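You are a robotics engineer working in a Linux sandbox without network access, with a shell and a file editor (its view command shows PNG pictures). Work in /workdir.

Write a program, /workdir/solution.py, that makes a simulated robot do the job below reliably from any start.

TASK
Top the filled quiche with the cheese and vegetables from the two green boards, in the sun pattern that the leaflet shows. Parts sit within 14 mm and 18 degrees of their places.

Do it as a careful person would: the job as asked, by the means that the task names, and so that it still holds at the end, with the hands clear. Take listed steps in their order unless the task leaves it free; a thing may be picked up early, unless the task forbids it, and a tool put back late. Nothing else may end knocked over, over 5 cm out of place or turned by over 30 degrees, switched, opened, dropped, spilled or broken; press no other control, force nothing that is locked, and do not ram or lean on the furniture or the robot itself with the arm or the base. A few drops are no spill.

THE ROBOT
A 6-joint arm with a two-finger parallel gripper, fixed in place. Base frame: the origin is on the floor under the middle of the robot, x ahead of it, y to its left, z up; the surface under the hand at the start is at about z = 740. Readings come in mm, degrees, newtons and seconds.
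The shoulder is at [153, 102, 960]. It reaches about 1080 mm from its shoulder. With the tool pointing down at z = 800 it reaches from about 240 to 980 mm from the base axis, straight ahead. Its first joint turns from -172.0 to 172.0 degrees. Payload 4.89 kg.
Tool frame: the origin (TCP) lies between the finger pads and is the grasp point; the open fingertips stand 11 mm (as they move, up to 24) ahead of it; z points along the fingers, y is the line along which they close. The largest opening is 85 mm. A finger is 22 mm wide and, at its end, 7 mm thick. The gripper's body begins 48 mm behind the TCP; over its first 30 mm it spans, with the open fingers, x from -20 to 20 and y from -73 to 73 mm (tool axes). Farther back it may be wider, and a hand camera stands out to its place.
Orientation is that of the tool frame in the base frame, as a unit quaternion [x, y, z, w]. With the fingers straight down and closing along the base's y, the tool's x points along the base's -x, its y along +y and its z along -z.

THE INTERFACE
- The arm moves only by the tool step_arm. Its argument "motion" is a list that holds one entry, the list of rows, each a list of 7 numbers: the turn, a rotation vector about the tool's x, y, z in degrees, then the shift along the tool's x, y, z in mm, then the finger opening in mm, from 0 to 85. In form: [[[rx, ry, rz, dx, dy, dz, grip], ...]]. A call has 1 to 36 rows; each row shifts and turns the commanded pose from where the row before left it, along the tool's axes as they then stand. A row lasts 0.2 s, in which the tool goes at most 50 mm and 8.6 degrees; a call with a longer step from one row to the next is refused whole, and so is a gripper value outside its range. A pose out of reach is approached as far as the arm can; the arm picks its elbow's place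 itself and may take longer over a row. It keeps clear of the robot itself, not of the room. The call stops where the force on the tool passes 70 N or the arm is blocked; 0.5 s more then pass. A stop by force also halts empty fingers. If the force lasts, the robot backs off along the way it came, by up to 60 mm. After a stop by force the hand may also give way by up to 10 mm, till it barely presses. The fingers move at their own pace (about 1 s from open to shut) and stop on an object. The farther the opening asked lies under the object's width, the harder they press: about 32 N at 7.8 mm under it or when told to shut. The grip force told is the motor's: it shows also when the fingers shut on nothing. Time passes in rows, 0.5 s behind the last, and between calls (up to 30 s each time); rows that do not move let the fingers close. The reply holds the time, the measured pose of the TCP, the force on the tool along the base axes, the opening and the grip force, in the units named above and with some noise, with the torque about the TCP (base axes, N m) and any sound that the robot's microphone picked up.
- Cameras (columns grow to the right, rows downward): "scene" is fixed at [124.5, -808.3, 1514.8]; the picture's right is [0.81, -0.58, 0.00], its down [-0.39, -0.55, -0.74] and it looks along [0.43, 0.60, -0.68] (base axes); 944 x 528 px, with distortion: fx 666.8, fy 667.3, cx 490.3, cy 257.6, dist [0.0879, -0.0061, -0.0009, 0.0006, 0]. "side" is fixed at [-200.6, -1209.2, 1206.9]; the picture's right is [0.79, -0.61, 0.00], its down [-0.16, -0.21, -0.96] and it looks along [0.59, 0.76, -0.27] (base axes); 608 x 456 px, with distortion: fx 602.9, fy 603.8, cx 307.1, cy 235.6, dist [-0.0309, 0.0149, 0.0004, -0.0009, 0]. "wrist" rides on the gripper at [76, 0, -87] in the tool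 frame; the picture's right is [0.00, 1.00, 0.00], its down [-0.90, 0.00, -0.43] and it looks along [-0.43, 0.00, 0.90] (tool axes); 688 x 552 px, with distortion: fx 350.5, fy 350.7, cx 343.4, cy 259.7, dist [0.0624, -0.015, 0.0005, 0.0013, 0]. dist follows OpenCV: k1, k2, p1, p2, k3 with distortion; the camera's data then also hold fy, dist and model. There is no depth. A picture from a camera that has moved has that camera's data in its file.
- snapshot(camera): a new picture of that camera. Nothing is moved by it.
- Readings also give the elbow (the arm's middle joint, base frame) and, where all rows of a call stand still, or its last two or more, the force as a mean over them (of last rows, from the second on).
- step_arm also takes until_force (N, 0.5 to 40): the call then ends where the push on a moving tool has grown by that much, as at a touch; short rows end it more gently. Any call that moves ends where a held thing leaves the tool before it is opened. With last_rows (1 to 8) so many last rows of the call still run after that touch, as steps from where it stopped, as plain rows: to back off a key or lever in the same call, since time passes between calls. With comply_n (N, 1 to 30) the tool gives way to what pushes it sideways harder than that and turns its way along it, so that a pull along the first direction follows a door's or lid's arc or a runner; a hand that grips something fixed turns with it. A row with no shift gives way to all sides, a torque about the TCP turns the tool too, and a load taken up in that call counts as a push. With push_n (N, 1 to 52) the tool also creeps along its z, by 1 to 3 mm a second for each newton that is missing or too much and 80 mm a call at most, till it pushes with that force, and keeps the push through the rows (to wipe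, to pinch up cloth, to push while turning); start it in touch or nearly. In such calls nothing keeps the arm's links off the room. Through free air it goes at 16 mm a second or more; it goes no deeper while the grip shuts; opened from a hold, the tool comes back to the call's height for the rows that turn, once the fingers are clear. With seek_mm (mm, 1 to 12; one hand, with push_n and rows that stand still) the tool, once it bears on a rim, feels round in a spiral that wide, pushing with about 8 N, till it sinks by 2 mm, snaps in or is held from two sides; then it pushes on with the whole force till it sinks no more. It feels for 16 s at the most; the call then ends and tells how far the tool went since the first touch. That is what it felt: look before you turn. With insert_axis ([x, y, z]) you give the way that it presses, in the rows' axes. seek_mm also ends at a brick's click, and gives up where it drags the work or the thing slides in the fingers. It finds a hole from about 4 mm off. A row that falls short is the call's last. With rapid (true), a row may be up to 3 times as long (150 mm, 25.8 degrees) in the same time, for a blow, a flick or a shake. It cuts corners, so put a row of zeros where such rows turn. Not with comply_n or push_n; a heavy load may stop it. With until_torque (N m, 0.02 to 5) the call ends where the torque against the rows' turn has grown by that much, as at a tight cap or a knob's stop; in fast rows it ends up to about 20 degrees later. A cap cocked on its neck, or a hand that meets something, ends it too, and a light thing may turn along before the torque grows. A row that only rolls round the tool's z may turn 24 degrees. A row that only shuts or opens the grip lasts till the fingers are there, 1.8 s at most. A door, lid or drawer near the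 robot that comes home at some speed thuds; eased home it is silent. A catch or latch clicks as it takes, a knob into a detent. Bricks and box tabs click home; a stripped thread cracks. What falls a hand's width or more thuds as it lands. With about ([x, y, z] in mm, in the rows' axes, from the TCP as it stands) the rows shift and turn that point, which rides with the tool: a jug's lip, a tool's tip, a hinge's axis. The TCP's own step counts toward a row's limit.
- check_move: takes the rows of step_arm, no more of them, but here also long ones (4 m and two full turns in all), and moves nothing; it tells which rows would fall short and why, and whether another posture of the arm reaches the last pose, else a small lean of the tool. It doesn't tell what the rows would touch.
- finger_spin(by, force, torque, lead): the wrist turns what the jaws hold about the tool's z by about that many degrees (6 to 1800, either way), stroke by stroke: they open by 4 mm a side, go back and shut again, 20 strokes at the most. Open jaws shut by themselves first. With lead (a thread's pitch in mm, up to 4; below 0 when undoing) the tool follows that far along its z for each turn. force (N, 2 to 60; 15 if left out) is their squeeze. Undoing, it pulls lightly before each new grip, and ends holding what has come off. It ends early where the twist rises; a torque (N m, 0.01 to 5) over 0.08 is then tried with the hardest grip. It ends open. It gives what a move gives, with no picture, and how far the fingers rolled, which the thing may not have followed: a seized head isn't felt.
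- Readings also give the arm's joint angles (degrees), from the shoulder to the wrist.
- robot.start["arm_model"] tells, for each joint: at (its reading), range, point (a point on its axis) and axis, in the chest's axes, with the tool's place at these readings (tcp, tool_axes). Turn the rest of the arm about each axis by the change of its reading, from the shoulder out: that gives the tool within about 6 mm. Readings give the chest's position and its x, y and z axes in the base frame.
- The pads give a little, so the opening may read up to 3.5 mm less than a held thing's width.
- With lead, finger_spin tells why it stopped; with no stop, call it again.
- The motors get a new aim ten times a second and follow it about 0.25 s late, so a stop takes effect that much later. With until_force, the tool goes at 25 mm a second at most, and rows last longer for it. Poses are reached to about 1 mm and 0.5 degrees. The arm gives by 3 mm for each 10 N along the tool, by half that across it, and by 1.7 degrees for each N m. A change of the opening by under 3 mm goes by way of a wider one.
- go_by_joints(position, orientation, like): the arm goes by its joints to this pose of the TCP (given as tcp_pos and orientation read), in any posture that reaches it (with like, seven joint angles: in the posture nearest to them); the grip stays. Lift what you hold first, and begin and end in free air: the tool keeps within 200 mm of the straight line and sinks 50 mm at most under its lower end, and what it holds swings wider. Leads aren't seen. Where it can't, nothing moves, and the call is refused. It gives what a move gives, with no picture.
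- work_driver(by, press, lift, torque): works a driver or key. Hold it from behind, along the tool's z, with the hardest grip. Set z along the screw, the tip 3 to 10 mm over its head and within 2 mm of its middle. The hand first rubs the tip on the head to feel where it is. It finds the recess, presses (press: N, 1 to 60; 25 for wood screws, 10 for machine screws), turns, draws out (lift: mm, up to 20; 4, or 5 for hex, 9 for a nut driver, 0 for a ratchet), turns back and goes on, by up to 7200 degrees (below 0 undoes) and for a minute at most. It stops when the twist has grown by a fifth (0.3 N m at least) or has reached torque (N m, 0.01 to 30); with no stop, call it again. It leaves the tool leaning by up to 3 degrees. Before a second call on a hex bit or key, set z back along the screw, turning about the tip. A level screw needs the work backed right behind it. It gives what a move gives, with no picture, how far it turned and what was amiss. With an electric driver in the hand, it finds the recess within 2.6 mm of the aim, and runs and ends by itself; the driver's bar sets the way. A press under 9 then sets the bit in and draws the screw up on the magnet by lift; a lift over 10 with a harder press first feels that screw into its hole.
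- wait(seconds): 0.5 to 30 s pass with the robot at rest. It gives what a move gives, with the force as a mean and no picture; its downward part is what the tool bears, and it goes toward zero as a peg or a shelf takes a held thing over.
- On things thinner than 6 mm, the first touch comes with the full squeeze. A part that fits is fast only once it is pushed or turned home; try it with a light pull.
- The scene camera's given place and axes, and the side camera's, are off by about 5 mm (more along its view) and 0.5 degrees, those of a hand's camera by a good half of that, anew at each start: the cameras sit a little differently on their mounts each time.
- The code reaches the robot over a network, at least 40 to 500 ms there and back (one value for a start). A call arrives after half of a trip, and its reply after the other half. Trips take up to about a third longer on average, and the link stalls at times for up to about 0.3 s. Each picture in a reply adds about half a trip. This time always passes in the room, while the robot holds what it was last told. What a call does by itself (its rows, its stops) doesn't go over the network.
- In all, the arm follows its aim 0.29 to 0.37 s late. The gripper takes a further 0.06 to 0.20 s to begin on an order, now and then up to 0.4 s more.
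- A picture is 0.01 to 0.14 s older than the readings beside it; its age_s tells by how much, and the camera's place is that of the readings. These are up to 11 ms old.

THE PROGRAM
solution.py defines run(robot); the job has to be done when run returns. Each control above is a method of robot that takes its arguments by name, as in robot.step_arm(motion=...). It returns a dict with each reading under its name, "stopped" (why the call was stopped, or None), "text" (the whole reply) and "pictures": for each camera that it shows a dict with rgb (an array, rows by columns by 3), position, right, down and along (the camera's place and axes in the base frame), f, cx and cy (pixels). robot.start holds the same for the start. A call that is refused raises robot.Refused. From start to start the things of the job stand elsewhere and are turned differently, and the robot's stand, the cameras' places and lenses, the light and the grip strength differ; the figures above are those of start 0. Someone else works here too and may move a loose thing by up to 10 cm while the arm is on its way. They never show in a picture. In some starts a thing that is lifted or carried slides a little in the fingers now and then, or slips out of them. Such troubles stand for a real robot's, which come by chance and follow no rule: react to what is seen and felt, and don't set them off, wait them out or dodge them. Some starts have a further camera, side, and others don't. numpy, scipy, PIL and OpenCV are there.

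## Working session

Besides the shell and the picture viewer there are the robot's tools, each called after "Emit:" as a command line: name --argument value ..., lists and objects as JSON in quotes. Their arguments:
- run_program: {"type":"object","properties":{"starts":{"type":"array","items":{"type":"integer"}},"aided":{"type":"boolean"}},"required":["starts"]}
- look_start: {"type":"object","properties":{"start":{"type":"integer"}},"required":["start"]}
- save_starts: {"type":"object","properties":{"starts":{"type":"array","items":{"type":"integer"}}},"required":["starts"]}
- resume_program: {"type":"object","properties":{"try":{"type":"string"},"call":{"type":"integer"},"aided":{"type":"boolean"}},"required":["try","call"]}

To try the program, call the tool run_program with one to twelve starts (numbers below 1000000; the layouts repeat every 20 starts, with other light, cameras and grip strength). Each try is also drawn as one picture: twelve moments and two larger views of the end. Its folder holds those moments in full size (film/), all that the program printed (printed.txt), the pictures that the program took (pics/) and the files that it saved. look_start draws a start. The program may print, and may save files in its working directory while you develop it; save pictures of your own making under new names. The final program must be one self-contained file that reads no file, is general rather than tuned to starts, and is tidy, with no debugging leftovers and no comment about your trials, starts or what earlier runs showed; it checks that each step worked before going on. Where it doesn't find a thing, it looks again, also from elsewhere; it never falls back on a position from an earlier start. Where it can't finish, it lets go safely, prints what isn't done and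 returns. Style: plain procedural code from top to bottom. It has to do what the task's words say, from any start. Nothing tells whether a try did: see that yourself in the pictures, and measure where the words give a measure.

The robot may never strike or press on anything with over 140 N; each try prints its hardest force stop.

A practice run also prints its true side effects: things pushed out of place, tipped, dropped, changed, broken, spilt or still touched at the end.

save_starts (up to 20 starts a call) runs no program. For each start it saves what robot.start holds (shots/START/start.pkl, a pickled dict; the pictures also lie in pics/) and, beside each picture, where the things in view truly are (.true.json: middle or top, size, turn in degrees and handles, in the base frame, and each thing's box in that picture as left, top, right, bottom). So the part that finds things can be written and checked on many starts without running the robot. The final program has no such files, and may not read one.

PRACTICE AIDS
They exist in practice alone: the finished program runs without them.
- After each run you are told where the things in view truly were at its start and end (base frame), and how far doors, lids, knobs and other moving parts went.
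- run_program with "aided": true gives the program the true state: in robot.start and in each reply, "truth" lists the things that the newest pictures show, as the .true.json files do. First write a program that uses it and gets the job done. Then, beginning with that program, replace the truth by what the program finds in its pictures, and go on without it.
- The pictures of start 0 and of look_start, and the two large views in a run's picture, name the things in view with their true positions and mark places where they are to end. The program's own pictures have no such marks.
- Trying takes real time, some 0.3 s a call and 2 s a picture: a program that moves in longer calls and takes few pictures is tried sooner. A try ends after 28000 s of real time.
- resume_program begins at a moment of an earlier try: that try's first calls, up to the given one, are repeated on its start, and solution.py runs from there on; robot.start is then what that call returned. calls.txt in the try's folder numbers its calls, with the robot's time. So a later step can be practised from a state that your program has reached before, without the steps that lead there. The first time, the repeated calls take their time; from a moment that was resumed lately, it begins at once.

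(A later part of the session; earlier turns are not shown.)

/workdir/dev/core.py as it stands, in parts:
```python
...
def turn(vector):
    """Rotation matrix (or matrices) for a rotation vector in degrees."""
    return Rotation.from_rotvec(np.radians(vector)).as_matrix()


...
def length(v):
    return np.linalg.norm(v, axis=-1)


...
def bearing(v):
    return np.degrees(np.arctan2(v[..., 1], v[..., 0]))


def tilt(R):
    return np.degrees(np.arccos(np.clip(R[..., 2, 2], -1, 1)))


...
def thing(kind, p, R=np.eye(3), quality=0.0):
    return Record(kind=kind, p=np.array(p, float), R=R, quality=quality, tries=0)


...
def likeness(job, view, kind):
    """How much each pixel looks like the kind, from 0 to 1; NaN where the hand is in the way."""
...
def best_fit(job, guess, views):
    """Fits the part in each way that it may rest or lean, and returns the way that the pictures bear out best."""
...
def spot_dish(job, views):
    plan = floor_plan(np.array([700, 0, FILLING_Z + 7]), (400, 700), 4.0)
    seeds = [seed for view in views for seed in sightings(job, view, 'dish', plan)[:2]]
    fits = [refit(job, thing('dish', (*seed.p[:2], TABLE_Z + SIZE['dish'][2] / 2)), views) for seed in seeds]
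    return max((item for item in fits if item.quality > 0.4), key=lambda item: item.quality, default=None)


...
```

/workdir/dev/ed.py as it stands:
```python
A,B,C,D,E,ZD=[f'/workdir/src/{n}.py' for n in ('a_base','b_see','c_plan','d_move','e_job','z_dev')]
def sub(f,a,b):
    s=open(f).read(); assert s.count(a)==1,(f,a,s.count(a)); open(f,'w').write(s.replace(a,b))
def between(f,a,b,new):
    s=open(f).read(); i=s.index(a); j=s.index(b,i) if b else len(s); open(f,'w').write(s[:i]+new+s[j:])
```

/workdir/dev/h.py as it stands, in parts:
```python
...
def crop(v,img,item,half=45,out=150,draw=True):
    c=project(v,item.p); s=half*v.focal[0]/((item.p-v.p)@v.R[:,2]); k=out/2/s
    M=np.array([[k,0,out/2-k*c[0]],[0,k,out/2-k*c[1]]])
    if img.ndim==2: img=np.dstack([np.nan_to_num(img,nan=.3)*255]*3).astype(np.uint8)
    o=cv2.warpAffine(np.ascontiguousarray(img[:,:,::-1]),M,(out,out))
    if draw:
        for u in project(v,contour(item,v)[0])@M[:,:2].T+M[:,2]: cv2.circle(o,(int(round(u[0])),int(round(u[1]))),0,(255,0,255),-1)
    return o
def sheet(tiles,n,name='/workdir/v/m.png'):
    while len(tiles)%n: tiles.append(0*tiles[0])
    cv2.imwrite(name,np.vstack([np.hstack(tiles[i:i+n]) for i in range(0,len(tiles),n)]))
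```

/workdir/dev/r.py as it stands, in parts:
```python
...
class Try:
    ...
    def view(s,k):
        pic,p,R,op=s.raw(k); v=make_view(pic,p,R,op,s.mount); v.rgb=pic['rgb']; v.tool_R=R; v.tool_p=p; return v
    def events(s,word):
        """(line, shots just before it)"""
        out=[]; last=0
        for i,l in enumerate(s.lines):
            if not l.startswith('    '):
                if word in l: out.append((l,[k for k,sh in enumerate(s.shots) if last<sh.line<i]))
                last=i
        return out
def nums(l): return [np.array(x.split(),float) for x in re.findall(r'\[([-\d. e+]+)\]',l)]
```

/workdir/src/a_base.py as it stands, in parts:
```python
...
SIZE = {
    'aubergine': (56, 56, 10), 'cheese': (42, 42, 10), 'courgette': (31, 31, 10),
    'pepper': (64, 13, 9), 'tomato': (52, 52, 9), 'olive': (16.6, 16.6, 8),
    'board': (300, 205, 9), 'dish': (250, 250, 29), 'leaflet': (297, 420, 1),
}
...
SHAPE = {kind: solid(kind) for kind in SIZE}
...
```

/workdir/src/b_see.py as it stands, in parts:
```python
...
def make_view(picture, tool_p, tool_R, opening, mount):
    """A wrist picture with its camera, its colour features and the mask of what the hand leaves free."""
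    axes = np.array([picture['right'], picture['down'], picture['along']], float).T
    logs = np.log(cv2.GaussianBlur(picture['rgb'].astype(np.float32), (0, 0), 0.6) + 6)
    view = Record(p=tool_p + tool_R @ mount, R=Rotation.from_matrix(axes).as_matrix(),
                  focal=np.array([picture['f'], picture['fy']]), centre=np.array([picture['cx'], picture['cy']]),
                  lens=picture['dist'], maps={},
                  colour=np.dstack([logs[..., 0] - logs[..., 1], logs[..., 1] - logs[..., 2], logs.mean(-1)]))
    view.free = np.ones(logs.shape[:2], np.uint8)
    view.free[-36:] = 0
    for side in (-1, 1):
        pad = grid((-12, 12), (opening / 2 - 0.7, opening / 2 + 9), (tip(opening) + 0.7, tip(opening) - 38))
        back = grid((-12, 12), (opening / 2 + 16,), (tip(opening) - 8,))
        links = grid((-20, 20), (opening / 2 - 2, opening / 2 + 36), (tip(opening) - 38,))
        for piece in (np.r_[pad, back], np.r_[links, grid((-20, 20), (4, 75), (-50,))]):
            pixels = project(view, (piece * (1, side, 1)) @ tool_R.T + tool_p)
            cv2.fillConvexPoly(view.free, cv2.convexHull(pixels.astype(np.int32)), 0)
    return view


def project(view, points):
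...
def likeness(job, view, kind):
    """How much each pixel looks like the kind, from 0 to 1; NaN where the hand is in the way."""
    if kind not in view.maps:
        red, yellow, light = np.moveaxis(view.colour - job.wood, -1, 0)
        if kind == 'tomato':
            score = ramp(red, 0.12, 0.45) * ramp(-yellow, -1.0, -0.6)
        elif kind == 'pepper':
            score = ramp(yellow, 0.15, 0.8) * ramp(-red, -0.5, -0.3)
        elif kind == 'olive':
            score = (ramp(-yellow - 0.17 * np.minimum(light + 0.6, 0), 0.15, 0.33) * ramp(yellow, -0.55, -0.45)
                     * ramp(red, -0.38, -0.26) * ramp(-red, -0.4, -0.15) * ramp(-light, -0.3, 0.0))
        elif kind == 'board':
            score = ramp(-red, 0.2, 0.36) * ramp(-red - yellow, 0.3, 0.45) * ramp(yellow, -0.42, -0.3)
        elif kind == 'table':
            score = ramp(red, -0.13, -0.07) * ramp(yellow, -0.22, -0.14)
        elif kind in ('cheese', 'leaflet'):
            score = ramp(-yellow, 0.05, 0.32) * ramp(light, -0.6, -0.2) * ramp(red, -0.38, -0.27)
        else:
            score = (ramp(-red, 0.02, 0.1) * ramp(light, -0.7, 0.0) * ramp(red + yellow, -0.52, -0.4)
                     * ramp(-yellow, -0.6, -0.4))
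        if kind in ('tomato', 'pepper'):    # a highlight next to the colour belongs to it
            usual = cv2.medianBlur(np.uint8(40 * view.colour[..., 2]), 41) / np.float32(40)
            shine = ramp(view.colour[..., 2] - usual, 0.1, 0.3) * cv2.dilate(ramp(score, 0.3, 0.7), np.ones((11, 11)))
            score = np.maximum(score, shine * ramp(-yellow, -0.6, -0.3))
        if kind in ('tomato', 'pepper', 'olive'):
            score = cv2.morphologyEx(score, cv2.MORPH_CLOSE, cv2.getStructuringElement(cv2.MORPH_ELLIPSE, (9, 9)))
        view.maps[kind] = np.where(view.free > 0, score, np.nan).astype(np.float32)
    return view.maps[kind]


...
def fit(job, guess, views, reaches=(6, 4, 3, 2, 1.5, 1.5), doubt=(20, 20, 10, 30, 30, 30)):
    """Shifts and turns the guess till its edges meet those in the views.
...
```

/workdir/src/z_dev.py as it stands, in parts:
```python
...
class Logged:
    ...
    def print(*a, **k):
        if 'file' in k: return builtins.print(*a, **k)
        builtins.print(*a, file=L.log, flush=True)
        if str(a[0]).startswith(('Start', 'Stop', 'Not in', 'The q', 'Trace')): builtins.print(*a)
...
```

View /workdir/v/m.png

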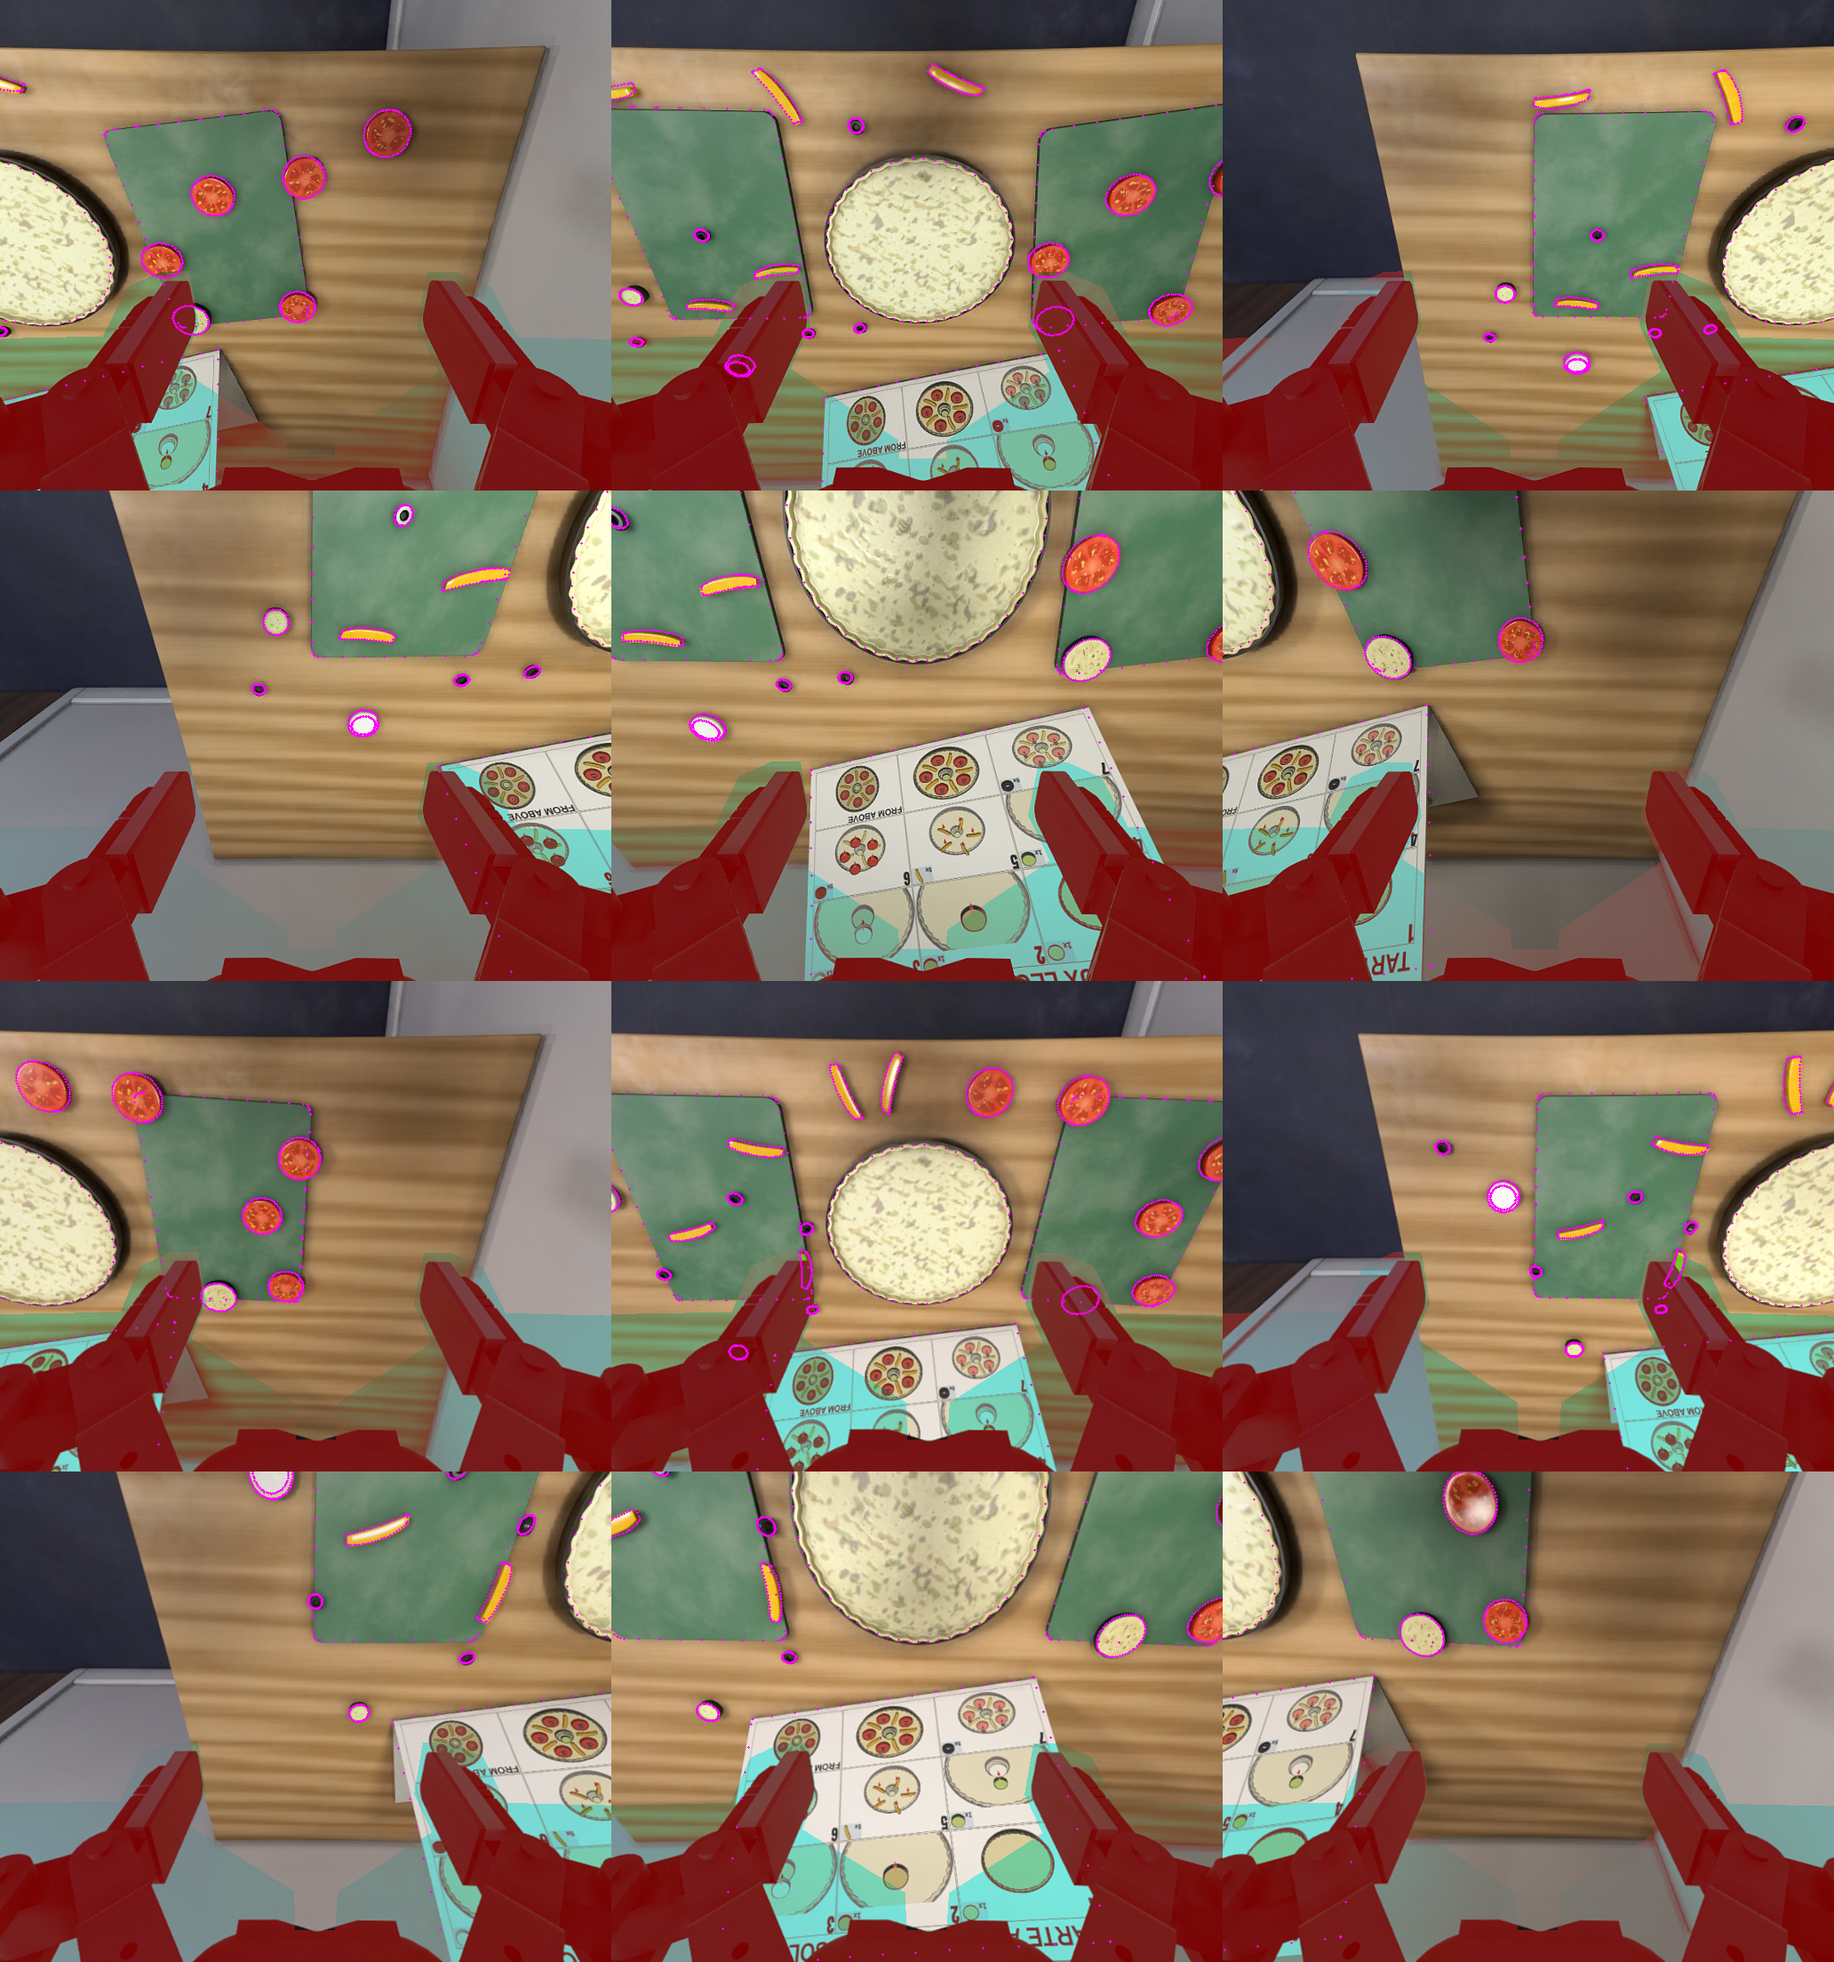

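```bash
cd /workdir/dev; cat > t12.py <<'EOF'
from r import *
T=Try('011_start20'); print(T.mount)
tiles=[]
for l,ks in T.events('examine tomato'):
    g=nums(l)[0]
    if g[2]<760 or len(ks)!=2: continue
    V=[T.view(k) for k in ks]; t=[t for t in T.shots[ks[-1]].truth if t.kind=='tomato' and length(t.p-g)<20]
    if not t: continue
    t=t[0]; it=thing('tomato',t.p)
    f=best_fit(T.job,it,V); print(t.p,t.tilt,(f.p-t.p).round(1),tilt(f.R).round(),np.round(f.dbg,2))
    for v in V: tiles+=[crop(v,v.rgb,it,out=200),crop(v,likeness(T.job,v,'tomato'),it,out=200)]
sheet(tiles[:16],4)
EOF
python t12.py
```

```text
[ 76.78631344  -2.20321992 -93.27514955]
[ 660. -184.  767.] 0 [0.7 0.1 1.2] 0.0 [0.76 0.84 1.  ]
[ 713. -112.  767.] 0 [-0.1  0.6  2.5] 10.0 [0.54 0.72 0.  ]
[ 576. -158.  767.] 0 [-0.1  0.3  1.7] 0.0 [0.76 0.83 1.  ]
[ 713. -113.  767.] 0 [-0.8  0.3  2. ] 5.0 [0.58 0.65 0.  ]
[661. -39. 767.] 0 [0.5 0.6 1.7] 0.0 [0.65 0.73 1.  ]
```

View /workdir/v/m.png

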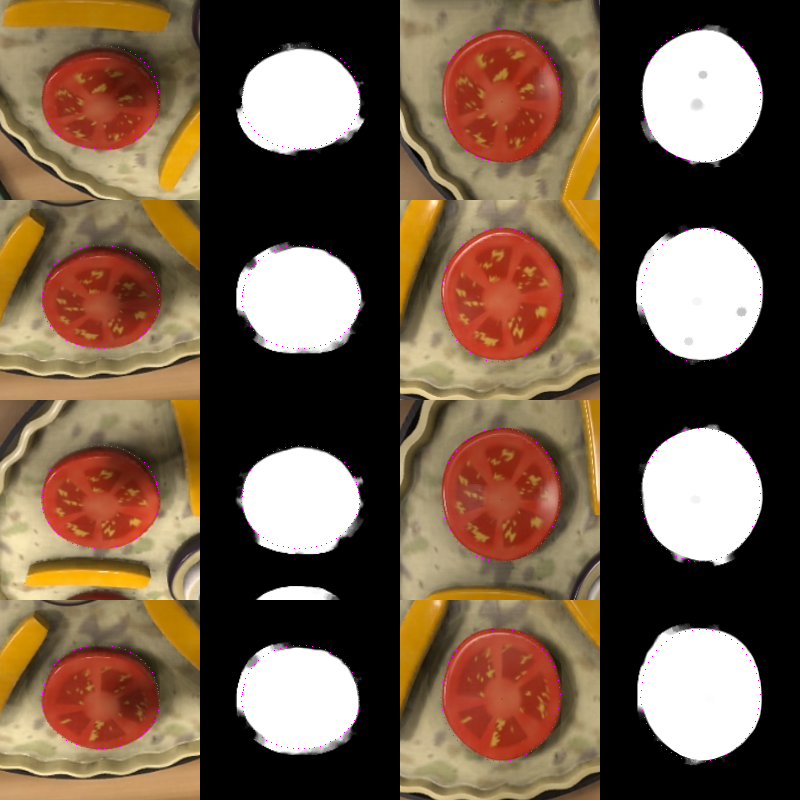

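```bash
cd /workdir; f() { grep -v '^    \[' $1 | grep -v TRUTH | sed 's/dish \[.*//; s/  */ /g' | cut -c1-150; }; f runs/011_start21/log.txt | grep -B7 -A12 'Starting over'; echo ....; f runs/011_start21/log.txt | grep -A14 'tilt 90' | head -20;  echo ....38; f runs/011_start38/log.txt | grep -A21 'tilt 180' | head -30; grep -h TEXT runs/011*/log.txt | cut -c1-300 | head
```

```text
 in hand [ 0.6 0.7 -0.4] [ 0. -2. 0.] 0.76 51.8 
 down [ 612.9 -145.8 766.5] left 0.9 51.8
 examine tomato [ 612.9 -145.8 766.5] -> [ 612.9 -146.2 767.6] tilt 0.0 yaw 36.0 q 0.8
 examine tomato [782. 267.5 753. ] -> [782.1 266.3 754.1] tilt 0.0 yaw -0.0 q 0.79
plan tomato cost 3.2 w 52 open 70 lean 0 j6 -5 -> [ 698. -174. 766.] tilt 0 lean 0 cost 1.7 drop 0
 hover [-0.2 0.1 0. ] 0.72
 left 1.5 grip 46.0 51.2
Starting over, because the move ended early (stopped in row 8: the held thing left the tool; the commanded pose is now the measured one).
 examine tomato [741.3 56.4 749. ] -> [747.9 82. 753.7] tilt 0.0 yaw -0.0 q 0.91
 examine tomato [747.9 82. 753.7] -> [748. 82.1 753.8] tilt 0.0 yaw -0.0 q 0.88
plan tomato cost 2.0 w 52 open 70 lean 0 j6 -4 -> [613. -56. 766.] tilt 0 lean 0 cost 0.1 drop 0
 hover [ 0.1 -0.3 0. ] 0.85
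 left 0.0 grip 46.0 52.2
 in hand [-0.8 -0.7 -0.5] [ 1. -3. -0.] 0.57 52.2 
 down [613.5 -54.1 766.5] left -1.1 52.2
 examine tomato [613.5 -54.1 766.5] -> [614.2 -52.1 769.6] tilt 10.0 yaw -38.0 q 0.77
 examine tomato [581.6 277.5 750.1] -> [582.4 276.9 750. ] tilt 12.0 yaw -3.0 q 0.78
plan tomato cost 4.2 w 52 open 70 lean 12 j6 -82 -> [699. -26. 766.] tilt 0 lean 0 cost 3.7 drop 2
 hover [0.1 0.2 0. ] 0.9
 left -0.5 grip 46.0 51.3
....
 examine pepper [ 492.7 -442.4 748.4] -> [ 492.2 -442.5 746.6] tilt 90.0 yaw 97.0 q 0.83
plan pepper cost 28.2 w 64 open 82 lean 50 j6 98 -> [ 557. -431. 756.] tilt 30 lean 10 cost 14.2 drop 0
 hover [-0.1 -0. -0. ] 0.99
 left -0.1 grip 58.0 63.4
 in hand [ 0.1 0.7 -0.1] [-1. -1. -0.] 0.69 63.2 
 down [ 557.3 -431.2 756.2] left -0.5 63.2
 examine pepper [ 557.3 -431.2 756.2] -> [ 556.1 -429.5 752.9] tilt 0.0 yaw -149.0 q 0.93
 examine pepper [ 556.1 -429.5 752.9] -> [ 555.7 -429.5 753.1] tilt 0.0 yaw -149.0 q 0.93
plan pepper cost 2.9 w 12 open 30 lean 0 j6 96 -> [ 653. -167. 766.] tilt 0 lean 0 cost 0.3 drop 0
 hover [-0.8 -0.5 -0. ] 0.92
 left -0.0 grip 6.5 12.2
 in hand [-0.8 -1.7 -0.2] [ 1. -0. 2.] 0.66 12.2 
 down [ 654.2 -165.8 766.5] left 0.6 12.2
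 examine pepper [ 654.2 -165.8 766.5] -> [ 656.1 -162.3 767.2] tilt 180.0 yaw 74.0 q 0.83
 examine pepper [ 656.1 -162.3 767.2] -> [ 655.8 -162. 767.6] tilt 180.0 yaw 74.0 q 0.8
....38
 examine pepper [704.4 -49.6 766.5] -> [703.8 -50.2 767.8] tilt 180.0 yaw -0.0 q 0.78
 examine pepper [703.8 -50.2 767.8] -> [704.3 -50.4 767. ] tilt 180.0 yaw -1.0 q 0.72
plan pepper cost 48.3 w 64 open 71 lean 50 j6 46 -> [ 755. -258. 756.] tilt 90 lean 40 cost 24.3 drop 7
 hover [-0. 0.8 -0. ] 0.63
 left 1.8 grip 58.0 62.8
 in hand [0.3 0.4 0.7] [ 0. 2. -1.] 0.86 62.8 
 down [ 754.9 -258.4 755.7] left -2.4 62.8
 examine pepper [ 754.9 -258.4 755.7] -> [ 757.9 -262. 754.3] tilt 90.0 yaw -122.0 q 0.94
 examine pepper [ 757.9 -262. 754.3] -> [ 757.9 -261.8 754. ] tilt 90.0 yaw -122.0 q 0.94
plan pepper cost 23.2 w 64 open 82 lean 30 j6 1 -> [ 714. -278. 755.] tilt 30 lean 30 cost 15.9 drop 0
 hover [ 0.4 -0.7 0. ] 0.84
 left 0.9 grip 58.0 63.9
 in hand [-0.2 -0. 0.2] [-1. 0. 1.] 0.91 63.9 
 down [ 714.3 -277.9 755.4] left -1.5 63.9
 examine pepper [ 714.3 -277.9 755.4] -> [ 717.2 -279.4 754.4] tilt 0.0 yaw -120.0 q 0.92
 examine pepper [ 585.7 -170.4 744.2] -> [ 585.5 -170.1 744.2] tilt 0.0 yaw 136.0 q 0.84
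plan pepper cost 2.3 w 12 open 30 lean 0 j6 12 -> [704. -50. 766.] tilt 0 lean 0 cost 0.1 drop 0
 hover [ 0.6 -0.3 -0. ] 0.91
 left -0.6 grip 6.5 12.4
 in hand [-3.3 1.1 -0.5] [ 0. -0. -1.] 0.9 12.4 
 down [704.3 -49.9 766.5] left -1.4 12.4
 examine pepper [704.3 -49.9 766.5] -> [700.5 -50.5 776.7] tilt 72.0 yaw 179.0 q 0.75
 examine pepper [700.5 -50.5 776.7] -> [703.4 -50.3 770.2] tilt 0.0 yaw 178.0 q 0.68
--
 examine pepper [ 770.3 -462.5 746.4] -> [ 770.6 -464.1 743.7] tilt 180.0 yaw 28.0 q 0.82
plan pepper cost 52.8 w 12 open 30 lean 0 j6 -70 -> [ 716. -342. 754.] tilt 180 lean 0 cost 50.0 drop 0
 hover [-0.4 0.4 0. ] 0.89
 left -0.3 grip 6.5 12.6
 in hand [-1.2 1. -0.3] [-0. 1. 0.] 0.68 12.6 
 down [ 716.3 -341.5 753.5] left -0.4 12.6
```

```bash
cd /workdir; f() { grep -v '^    \[' $1 | grep -v TRUTH | sed 's/dish \[.*//; s/  */ /g' | cut -c1-150; }; for r in 20 21 38; do echo == $r; f runs/011_start$r/log.txt | grep -E '^ left' | awk '{printf "%s/%s/%s ", $2,$4,$5}' | cut -c1-420; echo; f runs/011_start$r/log.txt | grep -E '^ down' | sed 's/.*left//' | awk '{printf "%s ", $1}' | cut -c1-200; echo;  f runs/011_start$r/log.txt | grep -E '^ hover' | sed 's/ hover//' | tr '\n' ' ' | cut -c1-500; echo; done; f runs/011_start38/log.txt | grep -E 'examine olive' | head -14
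```

```text
== 20
-0.1/50.0/55.8 -0.7/36.0/41.9 0.5/25.0/30.6 -0.2/6.5/12.4 -0.8/6.5/12.5 0.1/6.308/12.4 -0.4/6.5/12.6 0.9/6.5/12.6 -0.4/46.0/51.6 0.3/46.0/51.3 0.2/46.0/51.4 -0.5/46.0/51.1 -1.9/46.0/51.7 -1.6/46.0/51.4 -0.9/10.600000000000001/17.0 0.4/10.600000000000001/16.9 1.0/10.600000000000001/16.9 0.6/10.600000000000001/16.7 0.6/10.600000000000001/17.2 0.2/10.600000000000001/16.8 0.5/10.600000000000001/16.7 -0.2/10.6000000000000

-0.1 0.4 1.6 1.1 -1.1 0.6 0.4 1.5 1.0 -0.7 8.4 0.6 0.9 4.3 -2.0 -0.3 0.1 0.0 0.7 -1.4 0.9 0.0 -0.1 1.7 -2.2 0.5 -1.1 0.8 0.8 -0.5 -0.3 0.4 1.6 0.5 1.0 0.5 -2.1 0.3 0.3 -2.1 

 [-0.2 -0.3 -0. ] 0.86  [-0. 0.1 0. ] 0.82  [ 0.2 -0.4 -0. ] 0.92  [-0.1 -0.5 -0. ] 0.89  [ 0. -0.4 -0. ] 0.78  [0.2 0. 0. ] 0.76  [-0.2 -0.4 -0. ] 0.86  [ 0.5 -0.2 0. ] 0.76  [ 0.5 -0.1 0. ] 0.82  [ 0.3 -0. -0. ] 0.93  [-0.2 -0.1 0. ] 0.56  [0.2 1. 0. ] 0.77  [0.5 0.4 0. ] 0.86  [ 0.1 -0.5 0. ] 0.96  [-0.1 -0.1 -0. ] 0.97  [-0.4 -0.3 0. ] 0.95  [ 0.1 -0.3 0. ] 0.95  [-0.1 -0.3 0. ] 0.99  [ 0.1 0.1 -0. ] 0.97  [-0. -0.3 0. ] 0.97  [0.4 0.1 0. ] 0.99  [ 0.4 -0.8 -0. ] 0.97  [ 0.3 -0.2 -0. ] 0.99 

== 21
-0.4/50.0/55.6 1.0/36.0/42.1 0.2/25.0/30.9 -0.7/6.5/12.7 0.7/6.5/12.2 1.0/5.731999999999999/11.8 -0.8/6.5/12.7 -0.1/58.0/63.4 -0.0/6.5/12.2 -0.7/6.5/12.4 0.7/6.5/12.5 -0.1/46.0/51.6 -0.5/46.0/51.8 1.5/46.0/51.2 0.0/46.0/52.2 -0.5/46.0/51.3 -0.0/46.0/52.2 -0.8/10.600000000000001/17.2 -0.4/10.600000000000001/17.3 -0.4/10.600000000000001/17.1 0.2/10.600000000000001/17.1 0.5/10.600000000000001/16.6 1.3/10.600000000000001

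0.1 2.6 2.0 -0.8 1.6 1.5 -0.6 -0.5 0.6 -0.4 2.2 0.3 0.9 -1.1 3.9 0.1 -1.4 -0.6 -0.8 1.0 1.7 -1.0 1.6 0.6 -0.7 1.0 -1.7 -1.0 1.2 1.0 -0.9 -1.1 -1.0 -1.7 -0.6 1.1 1.1 1.4 -0.8 -2.1 -0.5 0.9 

 [-0.1 -0.1 -0. ] 0.69  [-0.3 0.2 -0. ] 0.66  [-0.2 0.4 -0. ] 0.8  [-0. 0.3 -0. ] 0.79  [ 0.2 -0.6 0. ] 0.75  [ 0.7 -0. 0. ] 0.84  [-0.2 -0.2 -0. ] 0.82  [-0.1 -0. -0. ] 0.99  [-0.8 -0.5 -0. ] 0.92  [ 0. -0.8 -0. ] 0.62  [0.4 0. 0. ] 0.83  [-0.6 -0.2 -0. ] 0.85  [ 0.5 -0.6 0. ] 0.79  [-0.2 0.1 0. ] 0.72  [ 0.1 -0.3 0. ] 0.85  [0.1 0.2 0. ] 0.9  [ 0.1 -0. 0. ] 0.96  [0.3 0.7 0. ] 0.92  [-0.3 0.1 -0. ] 0.93  [-0.2 0.4 -0. ] 0.96  [-0.1 0.3 -0. ] 0.98  [ 0.1 -0.3 0. ] 0.99  [ 0.2 -0. -0. ] 0.97  [-

== 38
0.5/50.0/55.6 -0.0/36.0/42.1 0.6/25.0/30.9 0.5/6.5/12.6 1.8/58.0/62.8 0.9/58.0/63.9 -0.6/6.5/12.4 -0.3/6.5/12.6 0.4/6.5/12.5 -0.3/6.5/12.6 0.3/58.0/63.1 0.3/58.0/62.7 -0.3/6.5/12.2 0.2/6.5/12.4 0.5/46.0/51.8 -0.5/46.0/51.8 -0.2/46.0/51.3 0.2/46.0/52.2 0.2/46.0/51.5 0.2/10.600000000000001/17.7 -1.1/10.600000000000001/16.8 0.2/10.600000000000001/16.8 0.6/10.600000000000001/17.1 -0.1/10.600000000000001/17.3 -0.1/10.6000

0.4 1.4 -0.2 1.5 -2.4 -1.5 -1.4 0.7 0.7 -0.4 -1.3 0.4 -0.1 -0.4 2.5 -1.5 1.3 0.3 1.6 4.1 -1.9 -1.4 1.0 0.1 0.1 1.1 0.6 1.2 0.5 -1.8 0.5 0.9 0.5 -2.4 -1.3 

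 [-0.1 0. -0. ] 0.95  [-0.1 -0.1 0. ] 0.82  [ 0.7 -0.2 -0. ] 0.65  [0.5 0. 0. ] 0.84  [-0. 0.8 -0. ] 0.63  [ 0.4 -0.7 0. ] 0.84  [ 0.6 -0.3 -0. ] 0.91  [-0. 0.1 -0. ] 0.82  [ 0.6 -0.1 0. ] 0.77  [-0.4 0.4 0. ] 0.89  [ 0.1 1. -0. ] 0.92  [-0.2 0. 0. ] 0.95  [0.4 0.3 0. ] 0.89  [ 0.2 0.1 -0. ] 0.83  [-0.3 -0.4 0. ] 0.91  [ 0.1 -0.1 0. ] 0.75  [-0.1 -0. 0. ] 0.81  [ 0.3 -0. 0. ] 0.92  [-0.3 -0.2 0. ] 0.89  [0.3 0.2 0. ] 0.7  [-0.1 0.3 0. ] 0.97  [-0.1 0.2 -0. ] 0.99  [ 0.1 0.1 -0. ] 0.99  [ 0.7 -0.

 examine olive [ 834.2 -209. 749.5] -> [ 834.3 -209.4 749.1] tilt 22.0 yaw -13.0 q 0.72
 examine olive [853.1 -49.4 775. ] -> [855.1 -51. 775.9] tilt 0.0 yaw 45.0 q 0.91
 examine olive [ 882.4 -321.7 752.6] -> [ 881.9 -323.1 753.5] tilt 0.0 yaw 1.0 q 0.97
 examine olive [712.5 -95.1 775. ] -> [712.6 -95. 775.3] tilt 0.0 yaw 6.0 q 0.87
 examine olive [ 566.2 -407.8 748. ] -> [ 566.4 -408.6 743.6] tilt 0.0 yaw 0.0 q 0.91
 examine olive [712.4 -3.7 775. ] -> [712.7 -3.8 776. ] tilt 0.0 yaw 39.0 q 0.89
 examine olive [ 615.1 -469.1 743.4] -> [ 614.6 -468.1 744.3] tilt 0.0 yaw 0.0 q 0.91
 examine olive [ 657.4 -381.4 753.1] -> [ 657.8 -380.8 753.4] tilt 0.0 yaw 0.0 q 0.98
 examine olive [ 657.8 -380.8 753.4] -> [ 657.4 -380.8 753.5] tilt 0.0 yaw 0.0 q 0.92
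 examine olive [ 696.9 -381.1 753. ] -> [ 696.2 -380.9 754. ] tilt 0.0 yaw 0.0 q 0.99
 examine olive [ 696.2 -380.9 754. ] -> [ 696.5 -381.1 753.2] tilt 0.0 yaw 0.0 q 0.98
 examine olive [ 655.5 -361.5 753.1] -> [ 654.6 -360.4 753.9] tilt 0.0 yaw -0.0 q 0.98
 examine olive [ 654.6 -360.4 753.9] -> [ 654.7 -360.6 753.7] tilt 0.0 yaw 0.0 q 0.97
 examine olive [ 676.8 -381.1 753. ] -> [ 676.7 -380.5 753.3] tilt 0.0 yaw 0.0 q 0.99
```

```bash
cd /workdir/dev; cat > t13.py <<'EOF'
# re-evaluates the examine events of aided tries against the truth
from r import *
kinds=sys.argv[1].split(','); tiles=[]
for name in sys.argv[2:]:
  T=Try(name); print(name,T.mount.round(1))
  T.job.dish=spot_dish(T.job,[T.view(3)])
  n=0
  for l,ks in T.events('examine'):
    kind=l.split()[1]
    if kind not in kinds: continue
    n+=1
    if kind=='olive' and n>12: continue
    ks=ks[-3:]; g=nums(l)[1]; t=[t for k in ks for t in T.shots[k].truth if t.kind==kind and length(t.p-g)<15]
    V=[T.view(k) for k in ks]; yaw=float(l.split('yaw')[1].split()[0])
    f=best_fit(T.job,thing(kind,nums(l)[0] if length(nums(l)[0]-g)<10 else g,turn(yaw*Z)),V); t=t[0] if t else None
    on=length((g-T.job.dish.p)[:2])<120
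    bad=t is None or length(f.p-t.p)>2.2 or abs(tilt(f.R)-t.tilt)>6 or f.quality<0.65 or (kind=='pepper' and abs((bearing(f.R[:,0])-t.yaw+180)%360-180)>6)
    if bad and (t or kind=='pepper'): print(' ',kind,'dish' if on else '    ',ks,(f.p-t.p).round(1) if t else f.p.round(),'tilt',tilt(f.R).round(),t and t.tilt,'yaw',bearing(f.R[:,0]).round(),t and t.yaw,np.round(f.dbg,2),'was',l.split(']')[-1])
    if bad and t:
        for v in V[:2]: tiles+=[crop(v,v.rgb,f,out=200),crop(v,likeness(T.job,v,kind),f,out=200)]
if tiles: sheet(tiles[:32],8)
EOF
python t13.py pepper 011_start20 011_start21 011_start38
```

```text
011_start20 [ 76.8  -2.2 -93.3]
  pepper      [50, 51, 52] [ 772. -531.  745.] tilt 0.0 None yaw -129.0 None [0.84 0.84 1.  ] was  tilt 0.0 yaw -129.0 q 0.86
  pepper dish [55, 56] [690. -70. 768.] tilt 0.0 None yaw 36.0 None [0.83 0.83 1.  ] was  tilt 0.0 yaw 36.0 q 0.83
011_start21 [ 79.9   0.2 -90.9]
  pepper dish [34, 35] [0.8 0.8 3.3] tilt 0.0 0 yaw 178.0 179.0 [0.79 0.78 0.  ] was  tilt 0.0 yaw 178.0 q 0.79
  pepper      [36, 37, 38] [ 716. -301.  753.] tilt 0.0 None yaw -81.0 None [0.85 0.85 1.  ] was  tilt 0.0 yaw -81.0 q 0.85
  pepper dish [41, 42] [ 730. -140.  767.] tilt 0.0 None yaw -36.0 None [0.83 0.82 1.  ] was  tilt 0.0 yaw -36.0 q 0.81
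  pepper      [57, 58, 59] [ 0.1  0.5 -0.2] tilt 90.0 83 yaw 97.0 97.0 [0.91 0.92 1.  ] was  tilt 90.0 yaw 97.0 q 0.83
  pepper dish [69, 70] [0.1 1.7 0.2] tilt 180.0 0 yaw 74.0 -106.0 [0.83 0.86 1.  ] was  tilt 180.0 yaw 74.0 q 0.83
  pepper dish [71, 72, 73] [-0.2  2.1  0.8] tilt 180.0 0 yaw 73.0 -106.0 [0.8 0.8 1. ] was  tilt 180.0 yaw 74.0 q 0.8
011_start38 [ 73.4  -0.5 -82.4]
  pepper dish [34, 35] [ 1.8 -0.1  1.2] tilt 180.0 0 yaw -0.0 -180.0 [0.78 0.78 1.  ] was  tilt 180.0 yaw -0.0 q 0.78
  pepper dish [36, 37, 38] [ 2.4 -0.3  0.2] tilt 180.0 0 yaw -1.0 -180.0 [0.71 0.72 1.  ] was  tilt 180.0 yaw -1.0 q 0.72
  pepper      [41, 42] [-0.   0.  -1.5] tilt 90.0 81 yaw -122.0 -122.0 [0.94 0.97 1.  ] was  tilt 90.0 yaw -122.0 q 0.94
  pepper      [43, 44, 45] [ 0.   0.2 -1.9] tilt 90.0 81 yaw -122.0 -122.0 [0.95 0.98 1.  ] was  tilt 90.0 yaw -122.0 q 0.94
  pepper      [50, 51, 52] [ 586. -170.  744.] tilt 0.0 None yaw 136.0 None [0.83 0.89 1.  ] was  tilt 0.0 yaw 136.0 q 0.84
  pepper dish [55, 56] [704. -50. 769.] tilt 180.0 None yaw -1.0 None [0.77 0.78 1.  ] was  tilt 72.0 yaw 179.0 q 0.75
  pepper dish [57, 58, 59] [703. -50. 770.] tilt 0.0 None yaw 178.0 None [0.69 0.68 0.  ] was  tilt 0.0 yaw 178.0 q 0.68
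  pepper      [86, 87] [ 0.3  0.5 -0.3] tilt 90.0 101 yaw 61.0 61.0 [0.93 0.93 1.  ] was  tilt 90.0 yaw 61.0 q 0.94
  pepper      [88, 89, 90] [ 0.6  0.5 -0.8] tilt 90.0 101 yaw 61.0 61.0 [0.93 0.97 1.  ] was  tilt 90.0 yaw 61.0 q 0.93
```

View /workdir/v/m.png

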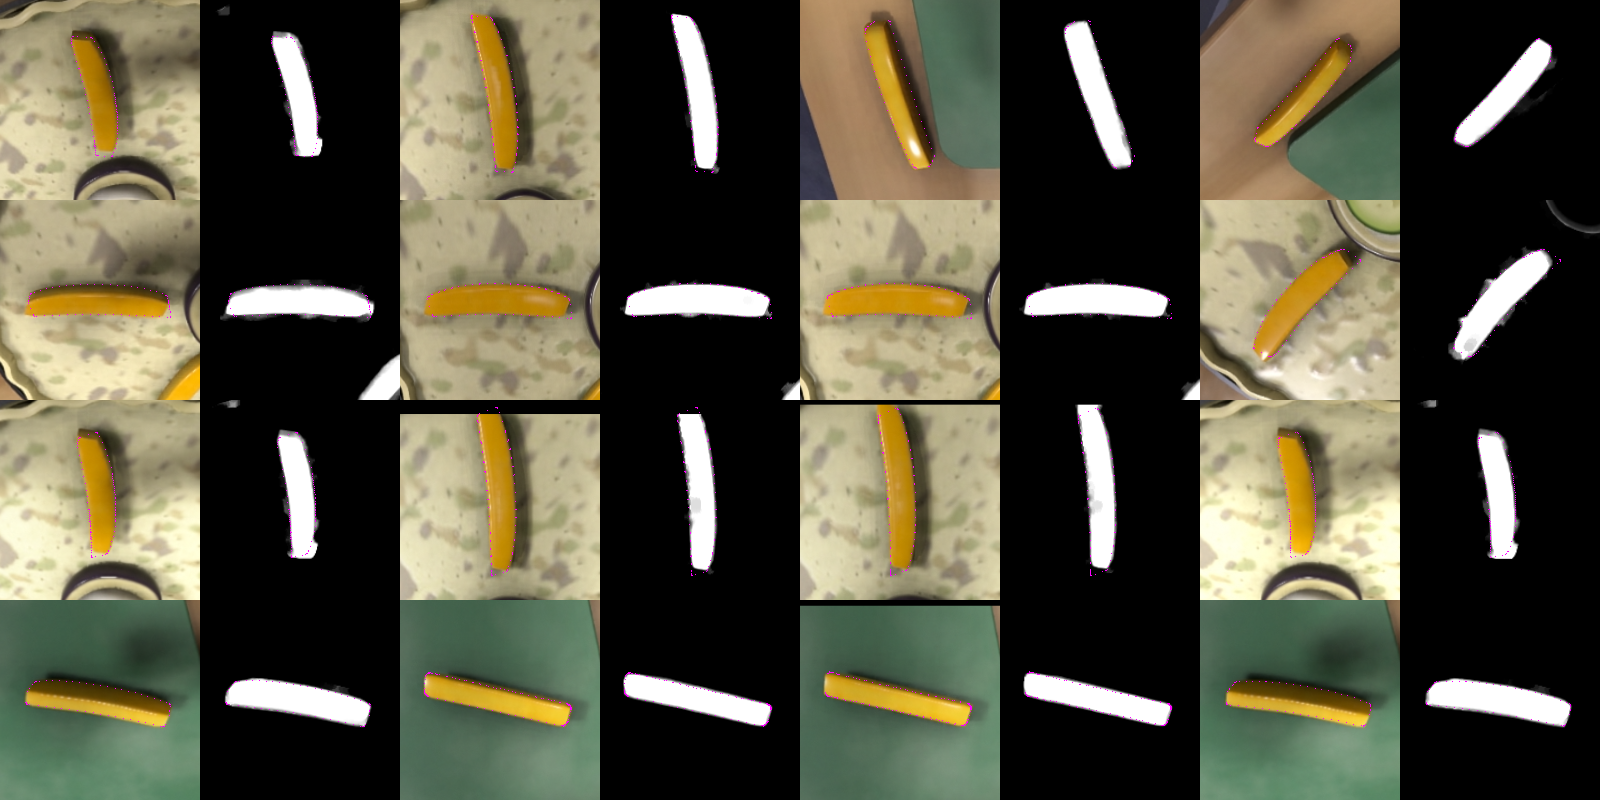

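```bash
cd /workdir/dev; python - <<'EOF'
from ed import *
sub(B,"""        if kind in ('tomato', 'pepper'):    # a highlight next to the colour belongs to it
""","""        if kind in ('tomato', 'pepper'):    # a highlight next to the colour belongs to it, but the filling doesn't
""")
sub(B,"""            score = np.maximum(score, shine * ramp""","""            blot(shine, view, job.dish.p + SHAPE['dish'].rim + SIZE['dish'][2] / 2 * Z)
            score = np.maximum(score, shine * ramp""")
sub(B,"""            pixels = project(view, (piece * (1, side, 1)) @ tool_R.T + tool_p)
            cv2.fillConvexPoly(view.free, cv2.convexHull(pixels.astype(np.int32)), 0)
    return view
""","""            blot(view.free, view, (piece * (1, side, 1)) @ tool_R.T + tool_p)
    return view


def blot(image, view, points):
    \"\"\"Sets the image to 0 where it shows the hull of the points.\"\"\"
    cv2.fillConvexPoly(image, cv2.convexHull(project(view, points).astype(np.int32)), 0)
""") if "            pixels = project(view, (piece" in open(B).read() else None
EOF
grep -n "pixels = project(view, (piece" ../src/*; head -3 ../src/b_see.py; tail -5 ../src/a_base.py
cat > t14.py <<'EOF'
# chirality margins
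from r import *
for name in sys.argv[1:]:
  T=Try(name); T.job.dish=spot_dish(T.job,[T.view(3)]); out={0:[],1:[]}
  for l,ks in T.events('examine pepper'):
    ks=ks[-3:]; g=nums(l)[1]; t=[t for k in ks for t in T.shots[k].truth if t.kind=='pepper' and length(t.p-g)<15]
    if not t or 45<t[0].tilt<135: continue
    t=t[0]; V=[T.view(k) for k in ks]; R=turn(t.yaw*Z)@turn(180*(t.tilt>90)*X)
    a=fit(T.job,thing('pepper',t.p,R),V); b=fit(T.job,thing('pepper',t.p,R@turn(180*Y)),V)
    out[int(length((g-T.job.dish.p)[:2])<120)].append(f'{a.quality:.2f}{a.quality-b.quality:+.2f}')
  print(name,out)
EOF
python t14.py 011_start20 011_start21 011_start38;  python t13.py pepper,tomato,cheese,aubergine,courgette,olive 011_start20 011_start21 011_start38
```

```text
# ---------------------------------------------------------------- pictures

def make_view(picture, tool_p, tool_R, opening, mount):
def tip(opening):
    """How far the fingertips stand ahead of the TCP."""
    return np.interp(opening, (0, 20, 30, 40, 50, 60, 70, 85), (24, 24, 23.4, 22.2, 20.8, 18.7, 16.1, 10.8))


011_start20 {0: ['0.92+0.16', '0.86+0.16', '0.82+0.09', '0.82+0.14'], 1: ['0.83+0.17', '0.88+0.06', '0.84+0.14', '0.88+0.10']}
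011_start21 {0: ['0.84+0.04', '0.92+0.15', '0.91+0.10', '0.93+0.13', '0.92+0.08', '0.86+0.03', '0.85+0.09'], 1: ['0.85+0.18', '0.92+0.09', '0.85+0.06', '0.88+0.06', '0.82+0.04', '0.88+0.05']}
011_start38 {0: ['0.88+0.12', '0.92+0.08', '0.90+0.11', '0.85+0.13', '0.82+0.10', '0.93+0.02', '0.87+0.03', '0.87+0.10', '0.87+0.10', '0.83+0.08'], 1: ['0.77+0.08', '0.72+0.05', '0.84+0.11', '0.89+0.08', '0.78-0.01', '0.85+0.05']}
011_start20 [ 76.8  -2.2 -93.3]
  cheese dish [20, 21] [-0.2  0.6  0.9] tilt 1.0 0 yaw -30.0 -132.0 [0.63 0.64 0.  ] was  tilt 1.0 yaw -30.0 q 0.65
  courgette dish [27, 28] [-0.3  0.3 -0.7] tilt 7.0 0 yaw 17.0 -166.0 [0.72 0.83 1.  ] was  tilt 7.0 yaw 16.0 q 0.83
  pepper      [50, 51, 52] [ 772. -531.  745.] tilt 0.0 None yaw -129.0 None [0.84 0.84 1.  ] was  tilt 0.0 yaw -129.0 q 0.86
  pepper dish [55, 56] [691. -69. 768.] tilt 0.0 None yaw 36.0 None [0.79 0.82 1.  ] was  tilt 0.0 yaw 36.0 q 0.83
011_start21 [ 79.9   0.2 -90.9]
  cheese dish [20, 21] [-1.   0.5  0.8] tilt 0.0 0 yaw 15.0 -141.0 [0.59 0.58 1.  ] was  tilt 0.0 yaw 15.0 q 0.6
  courgette dish [27, 28] [-0.7  0.4 -0.9] tilt 7.0 0 yaw 30.0 -115.0 [0.71 0.82 1.  ] was  tilt 6.0 yaw 30.0 q 0.85
  pepper      [36, 37, 38] [ 716. -301.  753.] tilt 0.0 None yaw -81.0 None [0.85 0.85 1.  ] was  tilt 0.0 yaw -81.0 q 0.85
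  pepper dish [41, 42] [ 730. -140.  766.] tilt 0.0 None yaw -36.0 None [0.8  0.81 1.  ] was  tilt 0.0 yaw -36.0 q 0.81
  pepper      [57, 58, 59] [ 0.1  0.5 -0.2] tilt 90.0 83 yaw 97.0 97.0 [0.91 0.92 1.  ] was  tilt 90.0 yaw 97.0 q 0.83
011_start38 [ 73.4  -0.5 -82.4]
  cheese dish [20, 21] [-0.3  0.6 -0.2] tilt 0.0 0 yaw 15.0 -175.0 [0.64 0.64 1.  ] was  tilt 0.0 yaw 15.0 q 0.63
  pepper      [41, 42] [-0.   0.  -1.5] tilt 90.0 81 yaw -122.0 -122.0 [0.94 0.97 1.  ] was  tilt 90.0 yaw -122.0 q 0.94
  pepper      [43, 44, 45] [ 0.   0.2 -1.9] tilt 90.0 81 yaw -122.0 -122.0 [0.95 0.98 1.  ] was  tilt 90.0 yaw -122.0 q 0.94
  pepper      [50, 51, 52] [ 586. -170.  744.] tilt 0.0 None yaw 136.0 None [0.83 0.89 1.  ] was  tilt 0.0 yaw 136.0 q 0.84
  pepper dish [55, 56] [702. -50. 767.] tilt 0.0 None yaw 179.0 None [0.75 0.83 1.  ] was  tilt 72.0 yaw 179.0 q 0.75
  pepper dish [57, 58, 59] [702. -50. 767.] tilt 0.0 None yaw 179.0 None [0.74 0.76 1.  ] was  tilt 0.0 yaw 178.0 q 0.68
  pepper      [86, 87] [ 0.3  0.5 -0.3] tilt 90.0 101 yaw 61.0 61.0 [0.93 0.93 1.  ] was  tilt 90.0 yaw 61.0 q 0.94
  pepper      [88, 89, 90] [ 0.6  0.5 -0.8] tilt 90.0 101 yaw 61.0 61.0 [0.93 0.97 1.  ] was  tilt 90.0 yaw 61.0 q 0.93
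```

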